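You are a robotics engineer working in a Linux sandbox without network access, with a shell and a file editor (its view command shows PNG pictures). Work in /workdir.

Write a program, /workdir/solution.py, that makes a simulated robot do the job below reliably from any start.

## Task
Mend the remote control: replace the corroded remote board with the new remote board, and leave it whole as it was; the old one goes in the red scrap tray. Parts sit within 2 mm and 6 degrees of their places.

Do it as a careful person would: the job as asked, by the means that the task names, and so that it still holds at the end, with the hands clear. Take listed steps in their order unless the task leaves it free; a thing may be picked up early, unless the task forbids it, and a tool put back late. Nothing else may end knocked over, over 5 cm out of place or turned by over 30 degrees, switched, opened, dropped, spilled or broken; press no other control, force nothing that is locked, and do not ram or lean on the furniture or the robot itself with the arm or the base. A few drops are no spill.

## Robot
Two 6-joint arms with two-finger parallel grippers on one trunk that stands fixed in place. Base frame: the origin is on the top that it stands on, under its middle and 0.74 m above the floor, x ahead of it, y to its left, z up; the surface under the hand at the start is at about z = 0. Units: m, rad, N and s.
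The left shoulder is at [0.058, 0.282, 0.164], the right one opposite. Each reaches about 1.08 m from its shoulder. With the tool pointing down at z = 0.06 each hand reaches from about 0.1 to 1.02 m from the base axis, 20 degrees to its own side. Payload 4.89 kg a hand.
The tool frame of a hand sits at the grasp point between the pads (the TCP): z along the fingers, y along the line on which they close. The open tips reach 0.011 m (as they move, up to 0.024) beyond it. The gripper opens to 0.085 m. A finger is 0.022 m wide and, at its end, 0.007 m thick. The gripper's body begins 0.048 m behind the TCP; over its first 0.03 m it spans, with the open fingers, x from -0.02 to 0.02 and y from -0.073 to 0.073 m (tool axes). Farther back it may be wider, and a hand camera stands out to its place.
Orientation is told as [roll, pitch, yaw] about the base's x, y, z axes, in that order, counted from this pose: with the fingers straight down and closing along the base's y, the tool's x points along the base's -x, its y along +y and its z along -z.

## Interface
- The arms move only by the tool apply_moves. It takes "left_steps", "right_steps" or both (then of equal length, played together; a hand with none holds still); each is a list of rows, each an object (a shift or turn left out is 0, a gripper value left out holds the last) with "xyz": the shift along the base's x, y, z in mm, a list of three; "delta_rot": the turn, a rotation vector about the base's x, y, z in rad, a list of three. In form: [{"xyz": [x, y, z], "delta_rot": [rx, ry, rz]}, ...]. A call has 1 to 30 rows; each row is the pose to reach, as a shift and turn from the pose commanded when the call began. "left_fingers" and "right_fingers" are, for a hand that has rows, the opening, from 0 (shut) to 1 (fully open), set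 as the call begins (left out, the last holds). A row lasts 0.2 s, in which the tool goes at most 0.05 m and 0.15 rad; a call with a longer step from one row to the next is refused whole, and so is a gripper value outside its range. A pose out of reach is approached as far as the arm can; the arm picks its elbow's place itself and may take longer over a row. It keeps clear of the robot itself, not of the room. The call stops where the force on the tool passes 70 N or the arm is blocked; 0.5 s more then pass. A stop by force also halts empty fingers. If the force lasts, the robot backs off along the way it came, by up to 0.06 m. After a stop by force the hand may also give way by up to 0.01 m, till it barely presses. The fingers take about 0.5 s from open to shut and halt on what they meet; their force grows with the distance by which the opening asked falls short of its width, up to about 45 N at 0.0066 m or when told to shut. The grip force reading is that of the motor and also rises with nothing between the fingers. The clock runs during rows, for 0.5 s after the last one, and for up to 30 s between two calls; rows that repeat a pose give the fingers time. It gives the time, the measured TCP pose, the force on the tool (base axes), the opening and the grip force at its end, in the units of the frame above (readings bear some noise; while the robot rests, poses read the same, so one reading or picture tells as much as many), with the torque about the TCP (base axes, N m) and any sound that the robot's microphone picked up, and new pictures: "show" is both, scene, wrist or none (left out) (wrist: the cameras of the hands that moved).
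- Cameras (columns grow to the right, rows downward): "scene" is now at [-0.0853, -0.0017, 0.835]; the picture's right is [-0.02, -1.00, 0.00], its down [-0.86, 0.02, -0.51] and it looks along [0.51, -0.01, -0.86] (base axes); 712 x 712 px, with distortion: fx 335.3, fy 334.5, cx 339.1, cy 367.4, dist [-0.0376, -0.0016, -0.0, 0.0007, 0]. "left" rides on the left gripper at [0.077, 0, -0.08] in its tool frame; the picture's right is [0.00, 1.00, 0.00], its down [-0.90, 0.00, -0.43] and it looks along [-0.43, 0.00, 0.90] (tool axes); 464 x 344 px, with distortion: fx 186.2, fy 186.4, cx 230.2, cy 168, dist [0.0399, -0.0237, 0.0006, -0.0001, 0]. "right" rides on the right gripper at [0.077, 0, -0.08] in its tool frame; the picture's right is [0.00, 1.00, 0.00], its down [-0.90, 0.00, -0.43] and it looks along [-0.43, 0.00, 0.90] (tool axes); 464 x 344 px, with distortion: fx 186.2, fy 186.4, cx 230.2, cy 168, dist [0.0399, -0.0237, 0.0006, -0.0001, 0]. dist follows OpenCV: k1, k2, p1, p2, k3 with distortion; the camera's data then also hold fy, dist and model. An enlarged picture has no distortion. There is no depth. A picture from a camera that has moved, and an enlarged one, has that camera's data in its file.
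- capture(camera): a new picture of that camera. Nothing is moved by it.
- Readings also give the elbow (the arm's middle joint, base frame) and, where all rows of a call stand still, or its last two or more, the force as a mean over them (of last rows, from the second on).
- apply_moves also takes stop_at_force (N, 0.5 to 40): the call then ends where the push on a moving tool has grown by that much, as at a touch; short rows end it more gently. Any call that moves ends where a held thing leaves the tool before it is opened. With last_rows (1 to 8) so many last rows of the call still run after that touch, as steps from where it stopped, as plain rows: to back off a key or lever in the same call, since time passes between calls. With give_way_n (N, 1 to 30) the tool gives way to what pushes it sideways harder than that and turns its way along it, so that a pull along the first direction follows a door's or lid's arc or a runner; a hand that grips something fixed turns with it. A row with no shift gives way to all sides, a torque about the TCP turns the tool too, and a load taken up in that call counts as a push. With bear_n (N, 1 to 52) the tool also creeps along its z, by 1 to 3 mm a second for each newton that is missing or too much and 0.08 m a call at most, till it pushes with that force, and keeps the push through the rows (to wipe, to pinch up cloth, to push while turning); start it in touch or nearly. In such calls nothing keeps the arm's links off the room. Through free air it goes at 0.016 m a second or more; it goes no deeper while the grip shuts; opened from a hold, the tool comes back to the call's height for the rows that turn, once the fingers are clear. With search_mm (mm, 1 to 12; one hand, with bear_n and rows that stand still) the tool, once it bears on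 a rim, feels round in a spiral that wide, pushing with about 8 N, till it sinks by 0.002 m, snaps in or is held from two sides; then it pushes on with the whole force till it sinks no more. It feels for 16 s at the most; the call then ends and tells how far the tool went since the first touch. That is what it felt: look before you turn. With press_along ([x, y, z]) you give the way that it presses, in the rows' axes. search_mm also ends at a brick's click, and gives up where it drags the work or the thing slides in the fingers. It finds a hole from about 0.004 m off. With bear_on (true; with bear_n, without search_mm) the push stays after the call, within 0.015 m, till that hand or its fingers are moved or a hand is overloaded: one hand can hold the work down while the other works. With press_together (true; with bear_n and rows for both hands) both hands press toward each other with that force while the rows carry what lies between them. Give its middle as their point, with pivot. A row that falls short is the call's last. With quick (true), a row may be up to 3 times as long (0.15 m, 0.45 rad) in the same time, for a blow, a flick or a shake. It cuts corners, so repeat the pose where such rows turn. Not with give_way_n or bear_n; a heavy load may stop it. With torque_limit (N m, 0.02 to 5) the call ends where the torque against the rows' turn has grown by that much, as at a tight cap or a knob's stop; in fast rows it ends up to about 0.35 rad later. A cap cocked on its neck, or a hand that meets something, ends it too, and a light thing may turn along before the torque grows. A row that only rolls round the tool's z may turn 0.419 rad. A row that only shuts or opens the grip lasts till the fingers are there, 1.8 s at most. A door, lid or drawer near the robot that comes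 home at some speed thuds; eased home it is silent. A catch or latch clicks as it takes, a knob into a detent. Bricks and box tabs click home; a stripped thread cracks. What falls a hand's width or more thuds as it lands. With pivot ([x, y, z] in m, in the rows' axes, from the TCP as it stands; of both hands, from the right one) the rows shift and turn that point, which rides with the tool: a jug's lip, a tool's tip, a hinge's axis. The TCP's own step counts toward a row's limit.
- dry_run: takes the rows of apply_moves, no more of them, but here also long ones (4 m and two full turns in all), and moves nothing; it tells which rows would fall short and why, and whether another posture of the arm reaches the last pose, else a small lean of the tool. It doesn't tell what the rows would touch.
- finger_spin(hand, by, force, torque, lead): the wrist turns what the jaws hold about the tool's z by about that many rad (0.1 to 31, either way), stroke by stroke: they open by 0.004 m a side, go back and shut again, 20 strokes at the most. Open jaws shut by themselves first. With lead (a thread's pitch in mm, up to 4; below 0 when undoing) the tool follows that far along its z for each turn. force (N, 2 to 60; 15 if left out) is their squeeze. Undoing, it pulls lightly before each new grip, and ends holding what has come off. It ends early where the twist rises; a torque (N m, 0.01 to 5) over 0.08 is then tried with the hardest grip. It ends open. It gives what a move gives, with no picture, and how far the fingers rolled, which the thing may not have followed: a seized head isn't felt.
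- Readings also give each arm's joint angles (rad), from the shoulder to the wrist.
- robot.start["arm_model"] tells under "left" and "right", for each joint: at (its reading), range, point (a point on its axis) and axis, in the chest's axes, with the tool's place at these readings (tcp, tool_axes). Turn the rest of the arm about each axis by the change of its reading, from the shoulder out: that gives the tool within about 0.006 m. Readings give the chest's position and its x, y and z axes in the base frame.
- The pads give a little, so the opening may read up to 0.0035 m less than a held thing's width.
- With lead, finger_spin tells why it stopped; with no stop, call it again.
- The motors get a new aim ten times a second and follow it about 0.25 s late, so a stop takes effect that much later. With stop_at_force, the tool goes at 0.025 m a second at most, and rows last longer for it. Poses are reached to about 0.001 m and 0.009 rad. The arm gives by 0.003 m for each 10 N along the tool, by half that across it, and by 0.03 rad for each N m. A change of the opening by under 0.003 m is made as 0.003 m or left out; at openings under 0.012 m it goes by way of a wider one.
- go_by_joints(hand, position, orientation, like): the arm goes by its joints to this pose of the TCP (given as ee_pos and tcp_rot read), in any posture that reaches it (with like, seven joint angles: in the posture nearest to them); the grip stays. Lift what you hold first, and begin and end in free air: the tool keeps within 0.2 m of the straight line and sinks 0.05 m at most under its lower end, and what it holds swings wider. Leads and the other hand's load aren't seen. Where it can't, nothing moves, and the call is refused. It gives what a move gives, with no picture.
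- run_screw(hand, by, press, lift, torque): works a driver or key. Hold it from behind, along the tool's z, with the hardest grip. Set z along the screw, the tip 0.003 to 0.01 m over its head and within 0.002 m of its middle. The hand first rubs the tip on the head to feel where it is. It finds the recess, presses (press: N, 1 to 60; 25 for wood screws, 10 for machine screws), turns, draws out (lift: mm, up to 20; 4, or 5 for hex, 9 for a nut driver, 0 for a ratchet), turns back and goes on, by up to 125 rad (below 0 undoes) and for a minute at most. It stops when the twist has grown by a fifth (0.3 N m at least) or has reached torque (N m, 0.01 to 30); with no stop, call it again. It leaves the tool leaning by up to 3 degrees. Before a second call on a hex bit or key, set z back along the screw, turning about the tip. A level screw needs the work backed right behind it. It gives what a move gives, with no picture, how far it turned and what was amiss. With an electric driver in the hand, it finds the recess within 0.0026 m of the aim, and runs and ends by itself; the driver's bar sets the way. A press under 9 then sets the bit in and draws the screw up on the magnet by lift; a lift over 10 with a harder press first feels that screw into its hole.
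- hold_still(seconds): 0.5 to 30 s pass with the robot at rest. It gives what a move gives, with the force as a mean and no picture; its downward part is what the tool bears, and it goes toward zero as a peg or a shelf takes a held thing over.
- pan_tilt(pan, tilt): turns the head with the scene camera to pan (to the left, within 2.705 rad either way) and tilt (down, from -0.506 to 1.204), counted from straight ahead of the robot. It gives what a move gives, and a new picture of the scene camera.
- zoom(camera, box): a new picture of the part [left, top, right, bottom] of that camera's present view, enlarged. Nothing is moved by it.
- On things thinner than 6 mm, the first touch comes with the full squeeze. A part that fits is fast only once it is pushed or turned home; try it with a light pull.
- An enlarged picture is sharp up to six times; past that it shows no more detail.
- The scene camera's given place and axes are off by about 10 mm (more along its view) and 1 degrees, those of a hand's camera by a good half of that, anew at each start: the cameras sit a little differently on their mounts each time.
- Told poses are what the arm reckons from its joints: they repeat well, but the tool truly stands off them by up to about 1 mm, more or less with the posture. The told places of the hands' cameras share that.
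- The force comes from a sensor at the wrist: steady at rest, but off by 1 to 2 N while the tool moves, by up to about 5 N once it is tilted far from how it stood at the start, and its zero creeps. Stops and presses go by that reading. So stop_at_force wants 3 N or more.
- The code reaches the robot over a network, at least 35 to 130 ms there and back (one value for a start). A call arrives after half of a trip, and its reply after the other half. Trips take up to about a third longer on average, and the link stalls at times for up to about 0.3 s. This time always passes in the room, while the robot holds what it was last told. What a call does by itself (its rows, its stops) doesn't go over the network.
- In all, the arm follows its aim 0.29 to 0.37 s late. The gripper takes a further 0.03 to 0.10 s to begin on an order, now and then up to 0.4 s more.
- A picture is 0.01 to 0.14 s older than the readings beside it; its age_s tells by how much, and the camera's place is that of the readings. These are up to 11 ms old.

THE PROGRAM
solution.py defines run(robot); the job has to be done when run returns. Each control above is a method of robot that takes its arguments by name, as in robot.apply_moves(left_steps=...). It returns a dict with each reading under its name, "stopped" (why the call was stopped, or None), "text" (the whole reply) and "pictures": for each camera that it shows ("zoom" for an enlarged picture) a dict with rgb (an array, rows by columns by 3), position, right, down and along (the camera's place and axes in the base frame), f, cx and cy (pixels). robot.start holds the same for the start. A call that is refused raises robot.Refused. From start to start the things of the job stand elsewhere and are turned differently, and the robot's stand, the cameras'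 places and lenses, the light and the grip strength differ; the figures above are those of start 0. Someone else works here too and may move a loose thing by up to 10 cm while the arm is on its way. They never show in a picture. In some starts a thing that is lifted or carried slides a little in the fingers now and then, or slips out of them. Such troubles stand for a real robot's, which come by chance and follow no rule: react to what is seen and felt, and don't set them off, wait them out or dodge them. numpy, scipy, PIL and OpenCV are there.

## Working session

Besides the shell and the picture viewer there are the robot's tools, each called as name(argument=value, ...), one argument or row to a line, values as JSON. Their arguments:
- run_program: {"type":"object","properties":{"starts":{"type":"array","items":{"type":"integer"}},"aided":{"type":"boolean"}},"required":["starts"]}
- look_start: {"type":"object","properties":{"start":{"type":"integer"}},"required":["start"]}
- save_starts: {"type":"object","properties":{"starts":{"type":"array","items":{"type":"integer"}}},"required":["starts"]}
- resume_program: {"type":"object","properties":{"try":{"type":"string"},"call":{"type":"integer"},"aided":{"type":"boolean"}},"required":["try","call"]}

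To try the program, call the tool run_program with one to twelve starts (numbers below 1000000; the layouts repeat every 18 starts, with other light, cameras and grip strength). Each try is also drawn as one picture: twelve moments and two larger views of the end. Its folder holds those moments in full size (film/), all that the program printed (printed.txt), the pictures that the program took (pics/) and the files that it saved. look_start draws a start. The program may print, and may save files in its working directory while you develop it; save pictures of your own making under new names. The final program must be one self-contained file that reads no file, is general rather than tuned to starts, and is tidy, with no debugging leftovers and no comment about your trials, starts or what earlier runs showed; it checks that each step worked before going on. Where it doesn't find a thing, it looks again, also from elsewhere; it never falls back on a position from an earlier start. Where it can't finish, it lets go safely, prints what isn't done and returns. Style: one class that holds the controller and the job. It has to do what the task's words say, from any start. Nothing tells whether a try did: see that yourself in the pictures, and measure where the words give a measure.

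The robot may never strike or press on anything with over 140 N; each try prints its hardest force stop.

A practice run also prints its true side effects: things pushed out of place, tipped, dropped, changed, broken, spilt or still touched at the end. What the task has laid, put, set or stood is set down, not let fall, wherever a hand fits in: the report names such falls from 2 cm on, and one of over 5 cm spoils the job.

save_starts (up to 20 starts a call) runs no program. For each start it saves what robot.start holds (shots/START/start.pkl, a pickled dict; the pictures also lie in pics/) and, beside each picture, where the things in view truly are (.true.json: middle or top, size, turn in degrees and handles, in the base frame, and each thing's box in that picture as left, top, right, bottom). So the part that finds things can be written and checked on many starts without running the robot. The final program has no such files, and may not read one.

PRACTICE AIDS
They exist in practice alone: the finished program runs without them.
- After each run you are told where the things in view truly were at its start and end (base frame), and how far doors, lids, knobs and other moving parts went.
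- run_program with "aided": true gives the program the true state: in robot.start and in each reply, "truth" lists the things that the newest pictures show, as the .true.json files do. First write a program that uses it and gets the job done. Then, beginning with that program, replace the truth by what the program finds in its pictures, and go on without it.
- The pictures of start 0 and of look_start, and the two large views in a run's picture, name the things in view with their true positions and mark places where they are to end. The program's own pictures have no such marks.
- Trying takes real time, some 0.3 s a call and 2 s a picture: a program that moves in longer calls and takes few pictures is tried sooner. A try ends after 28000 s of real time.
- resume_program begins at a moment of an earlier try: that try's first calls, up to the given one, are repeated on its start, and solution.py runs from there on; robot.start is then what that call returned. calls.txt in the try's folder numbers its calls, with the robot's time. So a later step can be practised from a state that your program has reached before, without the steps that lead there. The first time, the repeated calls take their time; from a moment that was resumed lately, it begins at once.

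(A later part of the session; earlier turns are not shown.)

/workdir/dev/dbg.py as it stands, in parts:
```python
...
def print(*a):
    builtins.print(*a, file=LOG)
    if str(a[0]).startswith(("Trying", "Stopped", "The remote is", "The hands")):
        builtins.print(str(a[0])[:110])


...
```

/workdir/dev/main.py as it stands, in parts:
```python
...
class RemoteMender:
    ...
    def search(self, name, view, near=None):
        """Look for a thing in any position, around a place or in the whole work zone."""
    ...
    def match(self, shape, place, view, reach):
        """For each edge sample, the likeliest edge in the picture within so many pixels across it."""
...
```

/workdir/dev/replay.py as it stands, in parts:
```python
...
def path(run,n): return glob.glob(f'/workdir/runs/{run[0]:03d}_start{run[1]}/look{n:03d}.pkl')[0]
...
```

```bash
cd /workdir && sed -n 760,1100p dev/main.py
```

```text
        """Measure a thing afresh that should not have moved; fails if it has."""
        known = self.places[name]
        found = self.find(self.shapes[name], known, view, (0.018, 0.004), [0], freedom)
        return bool(found) and norm((found[0][0] - known)[:3, 3]) < 3 * MM and self.accept(name, found, 0.45)

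    def accept(self, name, found, needed):
        place, quality = max(found, key=lambda hit: hit[1], default=(None, 0))
        if quality < needed:
            return False
        self.places[name] = place if name in ("remote", "body", "keypad") else self.facing(place, self.heading())
        return True

    # ------------------------------------------------------------------ fitting edges to pictures

    @staticmethod
    def view_of(picture, mount=np.eye(4)):
        told = np.eye(4)
        axes = np.column_stack([picture["right"], picture["down"], picture["along"]])
        told[:3, :3], told[:3, 3] = Rotation.from_matrix(axes).as_matrix(), picture["position"]
        return SimpleNamespace(
            told=told, pose=told @ mount, boxes=[], dist=picture.get("dist", np.zeros(5)),
            focal=np.array([picture["f"], picture.get("fy", picture["f"])]),
            centre=np.array([picture["cx"], picture["cy"]]),
            image=cv2.GaussianBlur(picture["rgb"].astype(np.float32), (0, 0), 0.7))

    @staticmethod
    def project(view, points, camera=None):
        camera = view.pose if camera is None else camera
        local = (points - camera[:3, 3]) @ camera[:3, :3]
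        x, y = (local[..., i] / np.maximum(local[..., 2], MM) for i in (0, 1))
        k1, k2, p1, p2, k3 = view.dist
        r2 = np.minimum(x * x + y * y, 3.0)
        gain = 1 + r2 * (k1 + r2 * (k2 + r2 * k3))
        bent = np.stack([x * gain + 2 * p1 * x * y + p2 * (r2 + 2 * x * x),
                         y * gain + 2 * p2 * x * y + p1 * (r2 + 2 * y * y)], -1)
        return bent * view.focal + view.centre

    @staticmethod
    def sample(image, pixels):
        return cv2.remap(image, pixels.astype(np.float32), None, cv2.INTER_LINEAR,
                         borderMode=cv2.BORDER_REPLICATE)

    def visible(self, view, points, pixels):
        """Which points lie in the picture and behind neither the gripper nor its load."""
        seen = ((pixels > 3) & (pixels < np.array(view.image.shape[1::-1]) - 4)).all(-1)
        for frame, low, high in view.boxes:
            eye = self.apply(inv(frame), view.pose[:3, 3])
            ray = self.apply(inv(frame), points) - eye + 1e-9
            a, b = (low - eye) / ray, (high - eye) / ray
            enter, leave = np.minimum(a, b).max(-1), np.maximum(a, b).min(-1)
            seen &= (enter > leave) | (enter > 1) | (leave < 0)
        return seen

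    def silhouette(self, shape, place, view):
        """Of the levels of each edge sample, the one that lies outermost as the camera sees it."""
        eye = self.apply(inv(place), view.pose[:3, 3])
        outward = np.cross(np.cross((0, 0, 1), shape.normals), shape.points[:, 0] - eye)
        outward *= np.sign((outward * shape.normals).sum(1))[:, None]
        level = np.einsum("nkj,nj->nk", shape.points, outward).argmax(1)
        return shape.points[np.arange(len(level)), level]

    def match(self, shape, place, view, reach):
        """For each edge sample, the likeliest edge in the picture within so many pixels across it."""
        points = self.silhouette(shape, place, view)
        pixels, along, out = (self.project(view, self.apply(place, points + 1e-4 * step))
                              for step in (0, np.cross((0, 0, 1), shape.normals), shape.normals))
        along = (along - pixels) / (norm(along - pixels, axis=1, keepdims=True) + 1e-12)
        across = along[:, ::-1] * (1, -1)
        across *= np.sign((across * (out - pixels)).sum(1))[:, None]
        steps = np.arange(-reach - 1.5, reach + 1.6, 0.5)
        line = pixels[:, None] + across[:, None] * steps[:, None]
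        colours = np.mean([self.sample(view.image, line + k * along[:, None]) for k in (-1, 0, 1)], 0)
        profile = np.einsum("nsj,nj->ns", colours, shape.cues)
        slope = profile[:, 4:] - profile[:, :-4]
        before, here, after, steps = slope[:, :-2], slope[:, 1:-1], slope[:, 2:], steps[3:-3]
        contrast = here / (colours[:, 3:-3].max(2) + 12)
        merit = np.minimum(contrast, 0.6) * np.exp(-0.5 * (steps / (0.8 * reach)) ** 2)
        merit *= (here >= before) & (here > after) & (contrast > 0.07)
        best = np.arange(len(points)), merit.argmax(1)
        offset = steps[best[1]] + 0.25 * ((before - after) / np.minimum(before - 2 * here + after, -1e-6))[best]
        seen = self.visible(view, self.apply(place, points), pixels)
        hit = seen & (merit[best] > 0)
        close = np.abs(offset) < np.clip(((out - pixels) * across).sum(1) * 11, 1.5, 2.4)
        return SimpleNamespace(
            points=points[hit], across=across[hit], pixels=(pixels + across * offset[:, None])[hit],
            weights=np.minimum(contrast[best] / 0.25, 1)[hit], seen=seen, close=hit & close)

    def misfit(self, found, place, view, camera=None):
        pixels = self.project(view, self.apply(place, found.points), camera)
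        return ((pixels - found.pixels) * found.across).sum(1)

    def fit(self, shape, guess, view, freedom):
        """Pull a model on to the picture's edges. Gives its pose and the share of edges that agree."""
        place = guess
        for reach in (6, 4, 3, 2, 2, 2):
            found = self.match(shape, place, view, reach)
            for _ in range(3):
                error = self.misfit(found, place, view)
                slopes = np.array([(self.misfit(found, self.nudged(place, step), view) - error) / 1e-5
                                   for step in np.eye(6) * 1e-5])
                weighted = slopes * found.weights / (1 + (4 * error / reach) ** 2) ** 2
                strayed = self.vector(inv(guess) @ place)
                place = self.nudged(place, -np.linalg.solve(
                    weighted @ slopes.T + np.diag(freedom ** -2), weighted @ error + strayed / freedom ** 2))
        found = self.match(shape, place, view, 2.5)
        shares = [found.close[group].sum() / max(found.seen[group].sum(), 0.25 * group.sum()) for group in shape.groups]
        return place, 0.5 * (min(shares) + np.mean(shares))

    def find(self, shape, around, view, span, turns, freedom, cell=MM, count=3):
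        """Slide and turn a model in the plane of a pose, and fit it where it agrees best."""
        height = shape.points[:, 0, 2].mean()
        margin = int(norm(shape.points[..., :2], axis=-1).max() / cell * 1.25) + 2
        nx, ny = (int(half / cell) for half in span)
        x, y = np.meshgrid(*(np.arange(-n - margin, n + margin + 1) * cell for n in (nx, ny)))
        plane = self.apply(around, np.dstack([x, y, np.full_like(x, height)]))
        pixels = self.project(view, plane)
        flat = cv2.GaussianBlur(self.sample(view.image, pixels), (0, 0), 0.8)
        slopes = np.array(np.gradient(flat, axis=(1, 0))) / (flat.max(2, keepdims=True) + 12)
        slopes *= self.visible(view, plane, pixels)[..., None]
        fields = {}
        for cue in map(tuple, np.unique(shape.cues, axis=0)):
            slope = slopes @ np.float32(cue)
            fields[cue] = slope / np.sqrt((slope ** 2).sum(0) + 0.04 ** 2)
        eye = self.apply(inv(around), view.pose[:3, 3])
        some = np.linspace(0, len(shape.cues) - 1, min(len(shape.cues), 130)).astype(int)
        best = np.full((2 * ny + 1, 2 * nx + 1), -np.inf, np.float32)
        best_turn = np.zeros_like(best)
        for turn in turns:
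            turned = self.pose(turn=(0, 0, turn))
            rays = self.apply(turned, self.silhouette(shape, around @ turned, view)[some]) - eye
            cells = (eye + rays * (height - eye[2]) / rays[:, 2:])[:, :2] / cell + margin
            cells = np.clip(np.round(cells).astype(int), 0, 2 * margin)
            normals = np.float32(self.apply(turned, shape.normals[some]))
            score = np.zeros_like(best)
            for (i, j), normal, cue in zip(cells, normals, shape.cues[some]):
                window = fields[tuple(cue)][:, j:j + 2 * ny + 1, i:i + 2 * nx + 1]
                score += normal[0] * window[0] + normal[1] * window[1]
            best_turn[score > best] = turn
            best = np.maximum(best, score)
        peaks = np.argwhere(best >= cv2.dilate(best, np.ones((7, 7))))
        peaks = peaks[np.argsort(-best[tuple(peaks.T)])][:count]
        guesses = [around @ self.pose(((i - nx) * cell, (j - ny) * cell, 0), (0, 0, best_turn[j, i]))
                   for j, i in peaks]
        return sorted((self.fit(shape, guess, view, freedom) for guess in guesses), key=lambda hit: -hit[1])

    # ------------------------------------------------------------------ models of the things (mm)

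    @staticmethod
    def contour(cue, size, levels, counts, radius=0.0, centre=(0, 0), outer=True):
        """Edge samples round a rounded rectangle, at levels given as (height, inset).

        counts tells how many lie on each end, on each side and on each corner.
        """
        half = np.array(size) / 2 - radius
        samples = []
        for quarter in range(4):
            angle = quarter * np.pi / 2
            normal = np.array([np.cos(angle), np.sin(angle)])
            out, along = normal * half, normal[::-1] * (-1, 1) * half
            count = counts[quarter % 2]
            samples += [(out + along * ((2 * k + 1) / count - 1), normal) for k in range(count)]
            arc = [angle + (k + 0.5) / counts[2] * np.pi / 2 for k in range(counts[2])]
            samples += [(out + along, np.array([np.cos(a), np.sin(a)])) for a in arc]
        return [([(*(centre + point + normal * (radius - inset)), z) for z, inset in (levels * 4)[:4]],
                 (*normal, 0), CUES[cue], outer) for point, normal in samples]

    def build_shapes(self):
        contour = self.contour
        grid = [(14.5 * i, 12.5 * j) for i in range(-3, 4) for j in (-1, 0, 1)]

        def pattern(cue, size, z):
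            return [s for centre in grid for s in contour(cue, size, [(z, 0)], (2, 2, 0), 0, centre, False)]

        def pin_holes(z):
            return [s for x in (-57.5, 57.5)
                    for s in contour("hole", (3.6, 3.6), [(z, 0)], (0, 0, 2), 1.8, (x, 0))]

        def keys(low, top):
            colours = {"red": grid[2], "green": grid[-3], "yellow": grid[-2], "blue": grid[-1]}
            return [s for cue, centre in colours.items() for s in contour(
                cue, (6.7, 6.4), [(top - 2, 0), (low, 0), (top, 2)], (2, 2, 0), 1.5, centre, False)]

        def rim(z):
            return contour("pale", (142.8, 50), [(z + 11.9, 0), (z + 9, 0)], (12, 40, 3), 5.6)

        def board(name, pads):
            return contour(name, (130, 38), [(1.6, 0)], (12, 36, 0), 2) + pattern(pads, (8.15, 7.45), 1.7)

        shell = contour("black", (184.6, 50), [(13, 0), (1.2, 0), (0, 1.2)], (16, 55, 3), 6.3, (20, 0))
        cover = contour("black", (39.3, 50), [(22.5, 0), (25.6, 1.3), (27, 4.5), (1.2, 0)], (10, 8, 2), 6.3, (92.6, 0))
        shell = [s for s in shell if s[0][0][0] < 60]
        cover = [s for s in cover if s[0][0][0] > 82]
        shapes = {
            "job board": contour("blue", (600, 240), [(0, 0)], (20, 45, 0), 12),
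            "scrap tray": contour("red", (170, 85), [(17.5, 0), (0, 2)], (14, 28, 3), 8),
            "rest": contour("black", (100, 20), [(7, 0), (8, 1), (1, 0)], (8, 24, 0), 1.5),
            "body": shell + cover,
            "remote": rim(13) + cover + keys(24.9, 30),
            "face plate": rim(0) + pattern("hole", (8.7, 8), 11.9),
            "keypad": contour("pale", (130, 38.1), [(2, 0), (0, 0)], (12, 36, 0), 1.5) + pin_holes(2) + keys(2, 10),
            "old board": board("old board", "pad on brown"),
            "new board": board("new board", "pad on green")}
        for name, samples in shapes.items():
            points, normals, cues, outer = map(np.array, zip(*samples))
            ends = np.abs(normals[:, 0]) > 0.3
            groups = [group for group in (outer & ends, outer & ~ends, ~outer) if group.any()]
            shapes[name] = SimpleNamespace(points=points * MM, normals=normals, cues=cues, groups=groups)
        return shapes

    # ------------------------------------------------------------------ geometry

    @staticmethod
    def kind(name):
        return "rest" if name.startswith("rest") else name

    @staticmethod
    def pose(shift=(0, 0, 0), turn=(0, 0, 0)):
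        matrix = np.eye(4)
        matrix[:3, :3], matrix[:3, 3] = Rotation.from_rotvec(turn).as_matrix(), shift
        return matrix

    @staticmethod
    def vector(place):
        return np.r_[place[:3, 3], Rotation.from_matrix(place[:3, :3]).as_rotvec()]

    @staticmethod
    def apply(place, points):
        return np.asarray(points) @ place[:3, :3].T + place[:3, 3]

    def nudged(self, place, step):
        return place @ self.pose(step[:3], step[3:])

    def raised(self, place, height):
        return self.pose((0, 0, height)) @ place

    @staticmethod
    def yaw(place):
        return np.arctan2(place[1, 0], place[0, 0])

    def level(self, place):
        return self.pose(place[:3, 3], (0, 0, self.yaw(place)))

    def facing(self, place, other):
        """A symmetric thing's pose, turned half round if it then points more nearly like another."""
        return place if place[:3, 0] @ other[:3, 0] >= 0 else place @ self.pose(turn=(0, 0, np.pi))

    @staticmethod
    def corners(name):
        return np.array([SIZE[name] * (x, y, 0) for x in (-0.5, 0.5) for y in (-0.5, 0.5)])

    @staticmethod
    def grid(length, width):
        return np.array([(x * length, y * width, 0) for x in np.linspace(-0.5, 0.5, 15)
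                         for y in np.linspace(-0.5, 0.5, 7)])

    def footprint(self, name):
        return self.apply(self.places[name], self.grid(*SIZE[name][:2]))

    def relief(self, points, without):
        """The height of what is known to lie under each point, one thing left out."""
        top = self.floor - JOB_BOARD_THICKNESS * (self.distance_to("job board", points) > 4 * MM)
        for name in set(self.places) - {without, "job board"}:
            place, outside = self.places[name], self.distance_to(name, points)
            local = self.apply(inv(place), points)
            local[:, 2] = SIZE[self.kind(name)][2]
            if name == "scrap tray":
                local[outside < -6 * MM, 2] = TRAY_FLOOR
            if name == "body":
                local[local[:, 0] < SIZE["face plate"][0] / 2, 2] = SEAT["face plate"]
            top = np.where(outside < 0, np.maximum(top, self.apply(place, local)[:, 2]), top)
        return top

    def distance_to(self, name, points):
        """How far points lie outside a thing's outline, seen from above; below 0 inside it."""
        middle = (BODY_MIDDLE if name in ("remote", "body") else 0, 0)
        local = self.apply(inv(self.level(self.places[name])), points)[:, :2] - middle
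        return (np.abs(local) - SIZE[self.kind(name)][:2] / 2).max(1)


def run(robot):
    RemoteMender(robot).mend()
```

```bash
cd /workdir && cat dev/dbg.py dev/pl.py dev/replay.py dev/mk.py dev/stress.py dev/lg.sh dev/f.sh dev/st.py; cat dev/g7.py
```

```text
# ======================= debug wrapper =======================
np.set_printoptions(suppress=True, linewidth=200)
import builtins
LOG = open("log.txt", "w", buffering=1)


def print(*a):
    builtins.print(*a, file=LOG)
    if str(a[0]).startswith(("Trying", "Stopped", "The remote is", "The hands")):
        builtins.print(str(a[0])[:110])


TN = {"remote": "remote body", "body": "remote body", "face plate": "face plate", "keypad": "rubber keypad",
      "old board": "corroded remote board", "new board": "new remote board", "scrap tray": "scrap tray", "job board": "job board"}


class Spy:
    def __init__(self, robot):
        self._r = robot
        self.start = robot.start
        self.Refused = robot.Refused
        self.n = 0
        self.truth = {t["name"]: t for t in robot.start.get("truth", [])}
        self.tt = {k: 0 for k in self.truth}

    def __getattr__(self, name):
        f = getattr(self._r, name)

        def call(**kw):
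            rep = f(**kw)
            self.n += 1
            for t in rep.get("truth", None) or []:
                self.truth[t["name"]] = t
                self.tt[t["name"]] = self.n
            if kw.get("show"):
                self.last_shown, self.shown_n = rep, self.n
            extra = [l for l in rep["text"].split("\n") if l.startswith("heard") or l.startswith("stopped")]
            if name == "apply_moves":
                h = "left" if "left_steps" in kw else "right"
                opts = {k: (round(float(v), 3) if isinstance(v, float) else v) for k, v in kw.items() if "steps" not in k}
                print(f"  #{self.n} {rep['time_s']:.0f}s {h[0]} n{len(kw[h + '_steps'])} {rep[h + '_ee_pos']} {rep[h + '_tcp_rot']} F{rep[h + '_force']} w{rep[h + '_gripper_width']} g{rep[h + '_grip_force']} {opts or ''} {[e[:70] for e in extra] or ''}")
            else:
                print(f"  #{self.n} {name} {extra or ''}")
            return rep
        return call


class Dbg(RemoteMender):
    def err(self, name, place):
        t = self.robot.truth.get(TN.get(name, ""))
        v = self.vector(place)
        txt = f"{name} at {np.round(v[:3] * 1000, 1)} yaw {np.degrees(np.arctan2(place[1, 0], place[0, 0])):.1f} tilt {np.degrees(np.arccos(min(1, place[2, 2]))):.1f}"
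        if t and "centre" in t:
            c = self.apply(place, (BODY_MIDDLE if name in ("remote", "body") else 0, 0, 0))
            e = (c[:2] - t["centre"][:2]) * 1000
            dy = (np.degrees(np.arctan2(place[1, 0], place[0, 0])) - t["yaw"] + 45) % 90 - 45
            txt += f" | ERR xy {np.round(e, 1)} z {(c[2] - t['foot_top_z'][0]) * 1000:.1f} yaw {dy:.1f} (tilt {t['tilt']}, age {self.robot.n - self.robot.tt[t['name']]})"
        return txt

    def accept(self, name, found, needed):
        ok = super().accept(name, found, needed)
        if not needed:
            return ok
        qs = [round(float(q), 2) for _, q in found][:4]
        print(" ACCEPT" if ok else " REJECT", qs, self.err(name, self.places[name] if ok else max(found, key=lambda h: h[1])[0]) if found else name)
        return ok

    def measure_hold(self, view):
        name = self.held
        ok = super().measure_hold(view)
        print(" HOLD" if ok else " NOHOLD", np.round(self.vector(self.in_hand @ FINGERS_DOWN) * 1000, 1), self.err(name, self.held_pose()))
        return ok

    def look(self, *a, **k):
        import pickle, copy
        state = copy.deepcopy({k: getattr(self, k) for k in ("places", "held", "in_hand", "mount", "floor", "hand", "aims", "calibrated")})
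        try:
            return super().look(*a, **k)
        finally:
            rep = self.robot.last_shown
            pickle.dump((state, rep, dict(self.robot.truth)), open(f"look{self.robot.shown_n:03d}.pkl", "wb"))

    def persist(self, what, step):
        print("=====", what)
        super().persist(what, step)
        if what.startswith("calib"):
            print(" MOUNT", np.round(self.vector(self.mount) * 1000, 1), "floor", round(self.floor * 1000, 2))
            for n, p in self.places.items():
                print("   ", self.err(n, p))


def run(robot):
    Dbg(Spy(robot)).mend()
s=open('/workdir/dev/main.py').read()
def rep(a,b,n=1):
    global s
    assert s.count(a)==n,(a,s.count(a))
    s=s.replace(a,b)
def between(a,b,new):
    global s
    assert s.count(a)==1,(a,s.count(a))
    i=s.index(a); j=s.index(b,i); s=s[:i]+new+s[j:]
def done():
    open('/workdir/dev/main.py','w').write(s)
    open('/workdir/solution.py','w').write(s+open('/workdir/dev/dbg.py').read())
    compile(s,'main','exec')
import sys,pickle,glob,copy; sys.path.insert(0,'/workdir/dev')
from main import *
np.set_printoptions(suppress=True, linewidth=200)
TN = {"remote": "remote body", "body": "remote body", "face plate": "face plate", "keypad": "rubber keypad",
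      "old board": "corroded remote board", "new board": "new remote board", "scrap tray": "scrap tray", "job board": "job board"}
class Fake:
    def __init__(s,rep): s.start=rep
    def apply_moves(s,**k): return s.start
def path(run,n): return glob.glob(f'/workdir/runs/{run[0]:03d}_start{run[1]}/look{n:03d}.pkl')[0]
def load(run,n=None):
    state,rep,truth=pickle.load(open(path(run,n) if n is not None else run,'rb'))
    m=RemoteMender(Fake(rep))
    for k,v in state.items(): setattr(m,k,v)
    v=m.look(); m.truth=truth
    return m,v
def err(m,name,place):
    t=m.truth.get(TN.get(name,''))
    if not t: return np.round(place[:3,3]*1000,1)
    c=m.apply(place,(BODY_MIDDLE if name in('remote','body') else 0,0,0))
    return np.round(np.r_[(c[:2]-t['centre'][:2])*1000,(c[2]-t['foot_top_z'][0])*1000,(np.degrees(np.arctan2(place[1,0],place[0,0]))-t['yaw']+45)%90-45],1)
def overlay(m,v,items,S=2,gamma=0.7,crop=None):
    im=cv2.resize(np.clip(255*(v.image/255)**gamma,0,255).astype(np.uint8),None,fx=S,fy=S,interpolation=cv2.INTER_CUBIC)
    for name,place in items:
        sh=m.shapes[m.kind(name)]
        f=m.match(sh,place,v,2); px=m.project(v,m.apply(place,m.silhouette(sh,place,v)))
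        for p,se,cl in zip(px,f.seen,f.close):
            cv2.circle(im,tuple(np.round((p+0.5)*S-0.5).astype(int)),1,(0,255,0) if cl else (255,0,0) if se else (255,255,0),-1)
    if crop: im=im[crop[1]*S:crop[3]*S,crop[0]*S:crop[2]*S]
    return im
def save(ims,cols=3,out='/workdir/pics/s.png'):
    h=max(i.shape[0] for i in ims); w=max(i.shape[1] for i in ims)
    W=np.zeros((h*((len(ims)+cols-1)//cols),w*min(cols,len(ims)),3),np.uint8)
    for k,i in enumerate(ims): W[k//cols*h:k//cols*h+i.shape[0],k%cols*w:k%cols*w+i.shape[1]]=i
    cv2.imwrite(out,W[...,::-1])
"""mk.py RUN START N body.py : solution.py = main + dbg + state of look N + def go(m) from body.py"""
import sys,pickle,base64
run,start,n,body=sys.argv[1:5]
state,_,_=pickle.load(open(f'/workdir/runs/{int(run):03d}_start{start}/look{int(n):03d}.pkl','rb'))
s=open('/workdir/dev/main.py').read()+open('/workdir/dev/dbg.py').read()+open(body).read()
s+=f'''
def run(robot):
    import pickle,base64
    m=Dbg(Spy(robot))
    for k,v in pickle.loads(base64.b64decode({base64.b64encode(pickle.dumps(state))!r})).items(): setattr(m,k,v)
    m.closed=False
    go(m)
'''
open('/workdir/solution.py','w').write(s)

def run(robot):
    m = Dbg(Spy(robot))
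    k0 = int(robot.start["right_ee_pos"][2] * 1e4) % 3
    try:
        m.persist("find", m.survey)
        m.persist("calibrate", m.calibrate)
        m.persist("plate", lambda: m.set_aside("face plate"))
        for k in range(6):
            ask = (17, 0, 11)[(k + k0) % 3]
            GRIP["keypad"][2] = ask * MM
            m.persist(f"OUT{ask}", lambda: m.set_aside("keypad"))
            m.persist(f"IN{ask}", lambda: m.fit_part("keypad"))
    except RuntimeError as e:
        print("Stopped", e)
#!/bin/bash
# condensed log: lg.sh RUN START [width]
d=/workdir/runs/$(printf %03d $1)_start$2; f=$d/log.txt; [ -f $f ] || f=$d/printed.txt
awk '/^  #/{n=$1; if ($0 ~ /heard|stopped/ && $0 !~ /stop_at_force.: 4/) print substr($0,1,230); next}{print n, $0}' $f | sed -e 's/ at \[[^]]*\] yaw [-0-9.]*//' -e 's/, age [0-9]*//' -e 's/  */ /g' -e 's/stopped in row//' -e 's/ (left hand): the force on the tool changed.*//' | cut -c1-${3:-170}
#!/bin/bash
# f.sh RUN START A B [width]
awk -v a=$3 -v b=$4 '/^  #/{n=substr($1,2)+0} n>=a&&n<=b' /workdir/runs/$(printf %03d $1)_start$2/log.txt | sed -e 's/ at \[\([^]]*\)\]/ \1/' -e 's/  */ /g' -e 's/ (left hand)//' -e "s/'//g" -e 's/stop_at_force/saf/' -e 's/, age [0-9]*//' -e 's/the force on the tool changed.*/F/' -e 's/stopped in row/row/' -e 's/; the comm.*//' -e 's/, / /g'| cut -c1-${5:-170}
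import re,glob,sys
for d in sorted(glob.glob(f'/workdir/runs/{int(sys.argv[1]):03d}_start*')):
    out=[]
    for l in open(d+'/log.txt'):
        if l.startswith('====='): out.append('\n  '+l.split()[1]+':')
        m=re.match(r'  #(\d+)',l)
        if m: n=m.group(1); w=re.search(r" w0\.0(\d+) g(-?[\d.]+)",l) or globals().get("w")
        m=re.match(r' (NO)?HOLD \[([^]]*)\] keypad',l)
        if m:
            v=m.group(2).split(); out.append(f"{'NO' if m.group(1) else ''}{float(v[2]):.0f}/{float(v[4]):.0f}/g{float(w.group(2)):.0f}")
        if l.startswith('Trying') or l.startswith('Stopped'): out.append(f'[#{n} {l.split(":")[-1].strip()[4:22]}]')
    print(d[-7:],' '.join(out).replace('\n  find: \n  calibrate: \n  plate:','').replace('\n  IN',' | IN')[:1400])

def go(m):
    name='keypad'
    m.refine(name,m.look(),LOOSE)
    place=m.lying(name)
    grip=m.tool_at(place@m.pose((7.25*MM,0,2.5*MM)),31.4*MM)
    m.command('left',grip,0.015)
    m.in_hand=inv(m.tool('left'))@place
    m.set_fingers('left',6*MM)
    m.held=name
    m.rise(); m.look()
    goal = m.tool_for(m.places["body"] @ m.pose((0.023, 0, CARRY_HEIGHT)))
    m.rise()
    g = m.aims['left']
    try:
        for k in range(3):
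            m.move('left', goal, 0.1); m.look()
            m.move('left', g, 0.1); m.look()
        print("RES held", m.held, m.opening('left'))
    except InterruptedError as e:
        print("RES lost", e)
```

```bash
cd /workdir && python3 dev/st.py 42; dev/f.sh 42 20 128 170 190
```

```text
start12  
  OUT17: 29/-8/g9 31/-16/g10  | IN17: 29/-20/g9 28/-6/g9 [#125 keypad slipped out] 29/-15/g9 29/-12/g9 30/-19/g9 
  OUT0: 30/-5/g31 30/-11/g31  | IN0: 27/-1/g33 28/-5/g33 28/-2/g33 
  OUT11: 30/-10/g20 30/-11/g22  | IN11: 28/-8/g22 28/-12/g22 28/-15/g22 
  OUT17: 22/27/g9 29/-9/g10  | IN17: 28/-5/g9 28/-1/g9 28/-10/g10 
  OUT0: 29/-8/g30 30/-13/g30  | IN0: 27/-14/g32 27/-11/g33 27/-12/g33 
  OUT11: 30/-10/g22 30/-6/g22  | IN11: 28/-11/g22 28/-9/g22 28/-14/g22
start18  
  OUT0: 28/-12/g35 28/-15/g35 29/-14/g35  | IN0: 28/-13/g38 27/-8/g38 27/-10/g38 
  OUT11: 29/-12/g28 NO29/-12/g28 30/-17/g28  | IN11: 28/-18/g31 27/-14/g31 28/-18/g32 
  OUT17: 28/-11/g11 NO28/-11/g11 29/-18/g12  | IN17: 27/-17/g11 30/-13/g11 30/-14/g11 
  OUT0: 29/-6/g34 NO29/-6/g34 29/-9/g34  | IN0: 27/-12/g38 27/-6/g38 27/-7/g38 
  OUT11: 29/-12/g32 NO29/-12/g31 30/-21/g32  | IN11: 28/-14/g31 28/-9/g30 28/-8/g30 
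  OUT17: 29/-12/g11 NO29/-12/g10 29/-18/g11  | IN17: 27/-9/g11 27/-5/g12 27/-4/g12
start20  
  OUT17: 28/-15/g11 28/-26/g11 28/-32/g12  | IN17: 28/-16/g12 28/-18/g12 28/-17/g12 
  OUT0: 28/-9/g33 NO28/-9/g34 NO28/-9/g34 [#168 ped cannot find th]
start24  
  OUT11: 28/-12/g31 29/-19/g31 29/-22/g31  | IN11: 28/-14/g31 28/-10/g30 28/-10/g31 
  OUT17: 28/-18/g12 28/5/g11 29/-10/g12  | IN17: 27/-17/g10 28/-9/g10 28/-13/g11 
  OUT0: 27/-14/g26 29/-19/g26 29/-14/g27  | IN0: 27/-12/g31 27/-6/g31 27/-10/g30 
  OUT11: 30/-22/g23 30/-26/g23 31/-26/g23  | IN11: 28/-14/g30 28/-8/g30 27/-7/g31 
  OUT17: 29/-14/g11 29/-18/g12 29/-22/g12  | IN17: 27/-12/g10 27/-7/g10 27/-9/g11 
  OUT0: 29/1/g29 30/-5/g29 29/-5/g29  | IN0: 28/-12/g31 28/-9/g31 28/-10/g31
start26  
  OUT0: 28/-4/g25 29/-11/g24 29/-10/g25  | IN0: 27/-19/g28 27/-11/g28 27/-11/g27 27/-7/g28 26/-7/g28 
  OUT11: 28/-11/g18 29/-12/g17 29/-8/g18  | IN11: 29/-25/g17 28/-19/g17 38/-42/g17 30/-38/g17 29/-27/g17 
  OUT17: 29/-24/g8 29/-17/g8 29/-17/g8  | IN17: 27/-5/g9 28/-7/g9 28/-7/g9 28/-10/g8 28/-9/g8 
  OUT0: 29/-13/g25 29/-17/g24 29/-14/g25  | IN0: 28/-11/g28 28/-13/g28 28/-8/g28 28/-12/g28 28/-11/g28 [#353 keypad does not si] 29/-4/g25 29/-8/g26 29/-6/g25 
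  OUT11: 28/-21/g18 29/-19/g19 29/-13/g19  | IN11: 29/-25/g17 29/-30/g17 28/-21/g17 28/-22/g17 28/-24/g17 [#456 keypad does not si] 29/-8/g17 29/-10/g18 29/-13/g18 
  OUT17: 30/-19/g10 30/-20/g10 30/-24/g10  | IN17: 28/-15/g9 24/36/g8 27/-8/g9 24/37/g8 27/-10/g9
start27  [#62 face plate slipped] 
  OUT0: 28/-17/g33 NO28/-17/g33 27/-12/g33  | IN0: 28/-8/g36 28/-9/g36 28/-10/g36 28/-6/g36 28/-11/g36 
  OUT11: 29/-10/g23 29/-15/g24 29/-18/g24  | IN11: 27/-38/g22 28/-23/g22 28/-29/g22 
  OUT17: [#232 fingers did not cl] 29/-7/g10 29/-7/g10 29/-13/g10  | IN17: 28/-16/g9 30/-17/g10 29/-17/g9 
  OUT0: 29/-11/g33 30/-24/g33 29/-27/g33  | IN0: 27/-11/g36 27/-10/g36 27/-13/g35 
  OUT11: 29/-9/g23 29/-13/g23 29/-15/g23  | IN11: 28/-8/g22 28/-3/g22 28/-10/g21 
  OUT17: 28/-12/g10 28/-11/g10 28/-12/g10  | IN17: NO25/-0/g13 34/-34/g14 34/-30/g13 34/-23/g13 26/-11/g13
start29  
  OUT11: 29/-16/g27 31/-62/g27 30/-32/g27  | IN11: 25/-19/g34 25/-16/g34 25/-15/g34 
  OUT17: 28/-16/g12 NO28/-16/g11 28/-21/g11  | IN17: 27/-25/g11 27/-27/g11 27/-26/g11 
  OUT0: 28/-11/g40 NO28/-11/g40 28/-26/g40  | IN0: NO26/4/g42 NO26/4/g42 NO26/4/g42 NO26/4/g42 NO26/4/g42 [#275 keypad needed a be] NO92/-19/g0 NO92/-19/g0 NO92/-19/g0 NO92/-19/g0 NO92/-19/g0 [#316 keypad needed a be] NO93/-17/g0 NO93/-17/g0 NO93/-17/g0 NO93/-17/g0 NO93/-17/g0 [#357 keypad needed a be] NO92/-25/g0 NO92/-25/g0 NO92/-25/g0 NO92/-25/g0 NO92/-25/g0 [#400 keypad needed a be] NO92/-31/g0 NO92/-31/g0 NO92/-31/g0 NO92/-31/g0 NO92/-31/g0 [#441 keypad needed a be] NO93/-23/g0 NO93/-23/g0 NO93/-23/g0 NO93/-23/g0 NO93/-23/g0 [#482 keypad needed a be] NO93/-28/g0 NO93/-28/g0 NO93/-28/g0 NO93/-28/g0 NO93/-28/g0 [#526 keypad needed a be] NO93/-23/g0 NO93/-23/g0 NO93/-23/g0 NO93/-23/g0 NO93/-23/g0 [#567 keypad needed a be] NO92/-23/g0 NO92/-23/g0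 NO92/-23/g0 NO92/-23/g0 NO92/-23/g0 [#608 keypad needed a be] NO93/-40/g0 NO93/-40/g0 NO93/-40/g0 NO93/-40/g0 NO93/-40/g0 [#649 keypad needed a be] NO92/-18/g0 NO92/-18/g0 NO92/-18/g0 NO92/-18/g0 NO92/-18/g0 [#690 keypad needed a be] NO93/-30/g0 NO93/-30/g0 NO93/-30/g0 NO93/-30/g0 NO93/-30/g0 [#733 keypad needed a be] NO92/-24/g0 NO92/-24/g0 NO92/-24/g0 NO92/-24/g0 NO92/-24/g0 [#778 keypad needed a be] NO91/-20/g0 NO91/-20/g0 NO91/-20/g0 NO91/-20/g0 NO91/-20/g0 [#
start31  
  OUT0: 28/-1/g36 NO28/-1/g36 28/-2/g36  | IN0: NO26/-2/g37 NO26/-2/g37 NO26/-2/g37 NO26/-2/g37 NO26/-2/g37 NO26/-2/g37 [#136 hand met something] NO26/-2/g37 NO26/-2/g37 NO26/-2/g37 NO26/-2/g37 [#150 keypad needed a be] 28/-0/g37 27/10/g38 28/2/g38 
  OUT11: 29/-8/g24 30/-14/g24  | IN11: 28/-13/g25 28/-11/g25 28/-23/g25 28/-20/g25 28/-16/g25 
  OUT17: 29/-2/g10 29/1/g10  | IN17: [#300 keypad slipped out] 28/-15/g10 29/-14/g10 28/-15/g10 
  OUT0: 28/3/g36 28/1/g36  | IN0: 27/-5/g38 27/7/g38 27/1/g38 
  OUT11: 29/-6/g24 30/-14/g24  | IN11: 28/-17/g25 28/-14/g25 28/-16/g25 
  OUT17: 30/-3/g10 [#495 keypad slipped out] 28/-5/g11 30/-29/g10  | IN17: 28/-16/g10 28/-10/g10 27/-10/g10
 #128 237s l n1 [0.2364 0.1112 0.0693] [-0.003 -0.004 -0.78] F[0.5 -0.3 0.2] w0.0847 g0.0 {show: wrist} 
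 ACCEPT [1.0 0.24 0.23] keypad 221.8 125.7 27. yaw -44.8 tilt 0.7 | ERR xy [-0.2 0.7] z -0.0 yaw 0.2 (tilt 0)
 ACCEPT [1.0 0.31 0.31] body 221.6 125.9 7. yaw -44.8 tilt 0.0 | ERR xy [-0.2 0.8] z -0.0 yaw 0.2 (tilt 0)
===== OUT0
 #129 238s l n3 [0.2367 0.1111 0.0798] [-0.003 -0.004 -0.78] F[0.1 0.3 -0.4] w0.0847 g0.1 
 #130 240s l n2 [0.2367 0.1111 0.0798] [-0.003 -0.004 -0.78] F[0.2 0.3 -0.4] w0.0847 g0.1 {left_fingers: 1.0} 
 #131 241s l n4 [0.2365 0.111 0.07] [-0.003 -0.004 -0.78] F[0.2 -0.1 0.4] w0.0847 g0.2 {saf: 7} 
 #132 242s l n1 [0.2365 0.111 0.0701] [-0.003 -0.004 -0.78] F[-0.2 0.1 -0.1] w0.0847 g0.0 {show: wrist} 
 ACCEPT [1.0 0.25 0.24] keypad 222. 125.5 26.9 yaw -44.8 tilt 0.7 | ERR xy [-0. 0.5] z -0.1 yaw 0.2 (tilt 0)
 #133 244s l n3 [0.2366 0.1112 0.0798] [-0.003 -0.004 -0.78] F[0.1 0.0 -0.3] w0.0847 g0.1 
 #134 246s l n2 [0.2274 0.1196 0.0794] [0.0 0.002 -0.78] F[0.1 -0.8 0.2] w0.0395 g0.0 {left_fingers: 0.462} 
 #135 247s l n4 [0.2277 0.1201 0.0694] [0.0 0.002 -0.78] F[0.0 -0.1 0.7] w0.0395 g0.1 {saf: 7} 
 #136 249s l n5 [0.2275 0.1203 0.0579] [0.0 0.002 -0.78] F[0.3 -0.4 0.6] w0.0395 g0.0 {saf: 7} 
 #137 250s l n1 [0.2276 0.1203 0.058] [0.0 0.002 -0.78] F[0.5 -0.3 0.5] w0.0395 g0.0 {show: wrist} 
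 ACCEPT [0.97 0.37 0.24] keypad 221.8 125.6 27. yaw -44.8 tilt 0.8 | ERR xy [-0.2 0.6] z 0.0 yaw 0.2 (tilt 0)
 #138 252s l n3 [0.2276 0.1202 0.0532] [0.0 0.002 -0.78] F[0.4 -0.2 0.3] w0.0395 g0.1 {saf: 7} 
 #139 253s l n2 [0.2269 0.1201 0.0522] [0.0 0.002 -0.78] F[0.3 0.1 0.2] w0.0395 g0.0 
 #140 254s l n4 [0.2268 0.1201 0.0528] [0.0 0.002 -0.78] F[0.3 -0.3 1.9] w0.0253 g2.6 {left_fingers: 0.287} 
 #141 256s l n3 [0.2269 0.1202 0.0592] [0.0 0.002 -0.78] F[0.5 -0.1 -0.2] w0.0253 g2.7 
 #142 258s l n4 [0.2269 0.1201 0.0589] [0.0 0.002 -0.78] F[0.1 -0.2 -0.3] w0.0167 g34.1 {left_fingers: 0.0} 
 #143 259s l n3 [0.2263 0.1201 0.07] [0.0 0.002 -0.78] F[0.4 -0.1 -0.7] w0.0167 g33.5 
 #144 260s l n1 [0.2263 0.1201 0.0699] [0.0 0.002 -0.78] F[0.2 0.0 -0.6] w0.0167 g33.3 {show: wrist} 
 HOLD [ 7.6 0.5 28. -4.1 -9.2 -0.4] keypad 221.2 125.8 41.9 yaw -44.7 tilt 0.5 | ERR xy [-0.8 0.8] z 0.9 yaw 0.3 (tilt 0)
 #145 262s l n2 [0.2264 0.1203 0.073] [0.0 0.002 -0.78] F[0.1 -0.1 -0.3] w0.0167 g33.8 
 #146 264s l n15 [0.2318 0.027 0.0734] [0.003 0.003 -1.033] F[0.4 -0.2 0.1] w0.0 g26.6 [row 5: the held thing left the tool
 #147 267s l n11 [0.2404 -0.156 0.0754] [-0.002 0.011 -1.52] F[0.0 0.1 0.4] w0.0 g27.1 
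 #148 268s l n1 [0.2406 -0.1559 0.0755] [0.0 0.009 -1.52] F[0.0 0.3 0.3] w0.0 g27.1 {show: wrist} 
 NOHOLD [ 7.6 0.5 28. -4.1 -9.2 -0.4] keypad 240.7 -148. 47.6 yaw -87.1 tilt 0.2 | ERR xy [ 27.7 -211. ] z 40.6 yaw -43.1 (tilt 180)
 ACCEPT [1.0 0.29 0.15] rest 2 188.2 -142.6 6.8 yaw -87.3 tilt 0.0
 #149 270s l n4 [0.1882 -0.1503 0.0728] [0.0 0.009 -1.529] F[0.6 -0.1 0.1] w0.0 g26.9 
 #150 272s l n3 [0.1881 -0.1505 0.0669] [-0.002 0.009 -1.529] F[0.1 -0.1 0.7] w0.0 g26.8 {saf: 7} 
 #151 272s l n1 [0.1881 -0.1505 0.067] [0.0 0.009 -1.529] F[-0.1 -0.2 0.6] w0.0 g26.7 {show: wrist} 
 NOHOLD [ 7.6 0.5 28. -4.1 -9.2 -0.4] keypad 188.2 -142.6 39.1 yaw -87.6 tilt 0.2 | ERR xy [ -24.8 -205.6] z 32.1 yaw -43.6 (tilt 180)
 #152 275s l n8 [0.1883 -0.1505 0.0492] [0.0 0.009 -1.529] F[0.0 -0.3 0.3] w0.0 g27.0 {saf: 7} 
 #153 277s l n2 [0.1883 -0.1505 0.0492] [0.0 0.009 -1.529] F[0.1 0.1 0.1] w0.0 g26.6 
 #154 278s l n2 [0.1883 -0.1508 0.0483] [0.0 0.009 -1.529] F[0.1 -0.4 0.4] w0.0 g26.9 
 #155 281s l n13 [0.1882 -0.1507 0.0395] [0.0 0.009 -1.529] F[0.1 -0.4 0.6] w0.0 g26.5 {saf: 4} 
 #156 283s l n4 [0.1882 -0.1507 0.0395] [-0.002 0.009 -1.529] F[0.1 -0.8 0.4] w0.0388 g0.0 {left_fingers: 0.462} 
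 #157 285s l n6 [0.1881 -0.1504 0.0795] [0.0 0.009 -1.529] F[-0.1 -0.2 -0.1] w0.0388 g0.1 
 #158 286s l n2 [0.1891 -0.163 0.0793] [-0.002 0.0 -1.529] F[0.5 -0.3 0.4] w0.0847 g0.2 {left_fingers: 1.0} 
 #159 288s l n4 [0.1893 -0.1629 0.0692] [-0.002 0.0 -1.529] F[0.2 -0.3 0.1] w0.0847 g0.0 {saf: 7} 
 #160 289s l n1 [0.1894 -0.1629 0.0693] [-0.002 0.0 -1.529] F[0.4 -0.3 0.6] w0.0847 g0.0 {show: wrist} 
 REJECT [0.07 0.07 0.06 0.12] keypad 180.3 -152. 26.1 yaw -86.8 tilt 33.2 | ERR xy [ -32.7 -215. ] z 19.1 yaw -42.8 (tilt 180)
 REJECT [0.21 0.2 0.19 0.17] keypad 248.1 -137.8 41.5 yaw -87.3 tilt 3.3 | ERR xy [ 35.1 -200.8] z 34.5 yaw -43.3 (tilt 180)
 #161 294s l n6 [0.1893 -0.1627 0.2197] [-0.002 0.0 -1.529] F[0.0 -0.2 -0.5] w0.0847 g0.0 
 #162 298s l n20 [0.4997 0.4201 0.34] [-0.004 0.0 0.003] F[-0.4 0.1 -0.2] w0.0847 g0.0 
 #163 pan_tilt 
 #164 zoom 
 REJECT [0.44 0.33 0.25 0.24] keypad 220.3 124.8 21.9 yaw -45.0 tilt 0.6 | ERR xy [ 7.3 61.8] z 14.9 yaw -1.0 (tilt 180)
 #165 pan_tilt 
 #166 zoom 
 REJECT [0.45 0.33 0.26 0.25] keypad 220.4 123.3 21.8 yaw -45.1 tilt 0.6 | ERR xy [ 7.4 60.3] z 14.8 yaw -1.1 (tilt 180)
 #167 pan_tilt 
 #168 zoom 
 REJECT [0.42 0.33 0.25 0.23] keypad 220.4 126.3 22.9 yaw -45.1 tilt 0.8 | ERR xy [ 7.4 63.3] z 15.9 yaw -1.1 (tilt 180)
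Stopped cannot find the keypad
```

```bash
cd /workdir && cat > /tmp/a.py <<'EOF'
import sys,re,glob; sys.path.insert(0,'/workdir/dev')
from replay import *
# list keypad looks with hold
rows=[]
for d in sorted(glob.glob('/workdir/runs/042_start*')):
    st=int(d.split('start')[1]); ph=''
    for l in open(d+'/log.txt'):
        if l.startswith('====='): ph=l.split()[1]
        m=re.match(r'  #(\d+)',l)
        if m:
            n=int(m.group(1)); w=re.search(r" w(0\.\d+) g(-?[\d.]+)",l) or w if 'w' in globals() else re.search(r" w(0\.\d+) g(-?[\d.]+)",l)
        m=re.match(r' (NO)?HOLD \[([^]]*)\] keypad',l)
        if m and float(w.group(1))>0.012: rows.append((st,n,ph,bool(m.group(1)),float(w.group(1)),float(w.group(2))))
pickle.dump(rows,open('/tmp/rows.pkl','wb'))
print(len(rows))
print([(r[0],r[1],r[2],r[4]) for r in rows if r[3]])
import collections
c=collections.defaultdict(list)
for r in rows: c[r[2]].append(r[4])
for k,v in c.items(): print(k,len(v),np.percentile(v,[0,25,50,75,100]))
EOF
python3 /tmp/a.py
```

```text
254
[(18, 155, 'OUT11', 0.0172), (18, 223, 'OUT17', 0.0195), (18, 290, 'OUT0', 0.0168), (18, 353, 'OUT11', 0.0172), (18, 427, 'OUT17', 0.0195), (27, 105, 'OUT0', 0.0167), (27, 472, 'IN17', 0.0209), (29, 162, 'OUT17', 0.0192), (29, 235, 'OUT0', 0.0168), (31, 89, 'OUT0', 0.0167)]
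OUT17 39 [0.0192 0.0195 0.0196 0.02   0.0204]
IN17 50 [0.0191 0.0195 0.02   0.0201 0.0209]
OUT0 37 [0.0167 0.0168 0.017  0.0172 0.0175]
IN0 45 [0.0167 0.0167 0.0168 0.0172 0.0172]
OUT11 35 [0.017   0.01725 0.0176  0.0177  0.0179 ]
IN11 48 [0.0168  0.0172  0.01765 0.018   0.0185 ]
```

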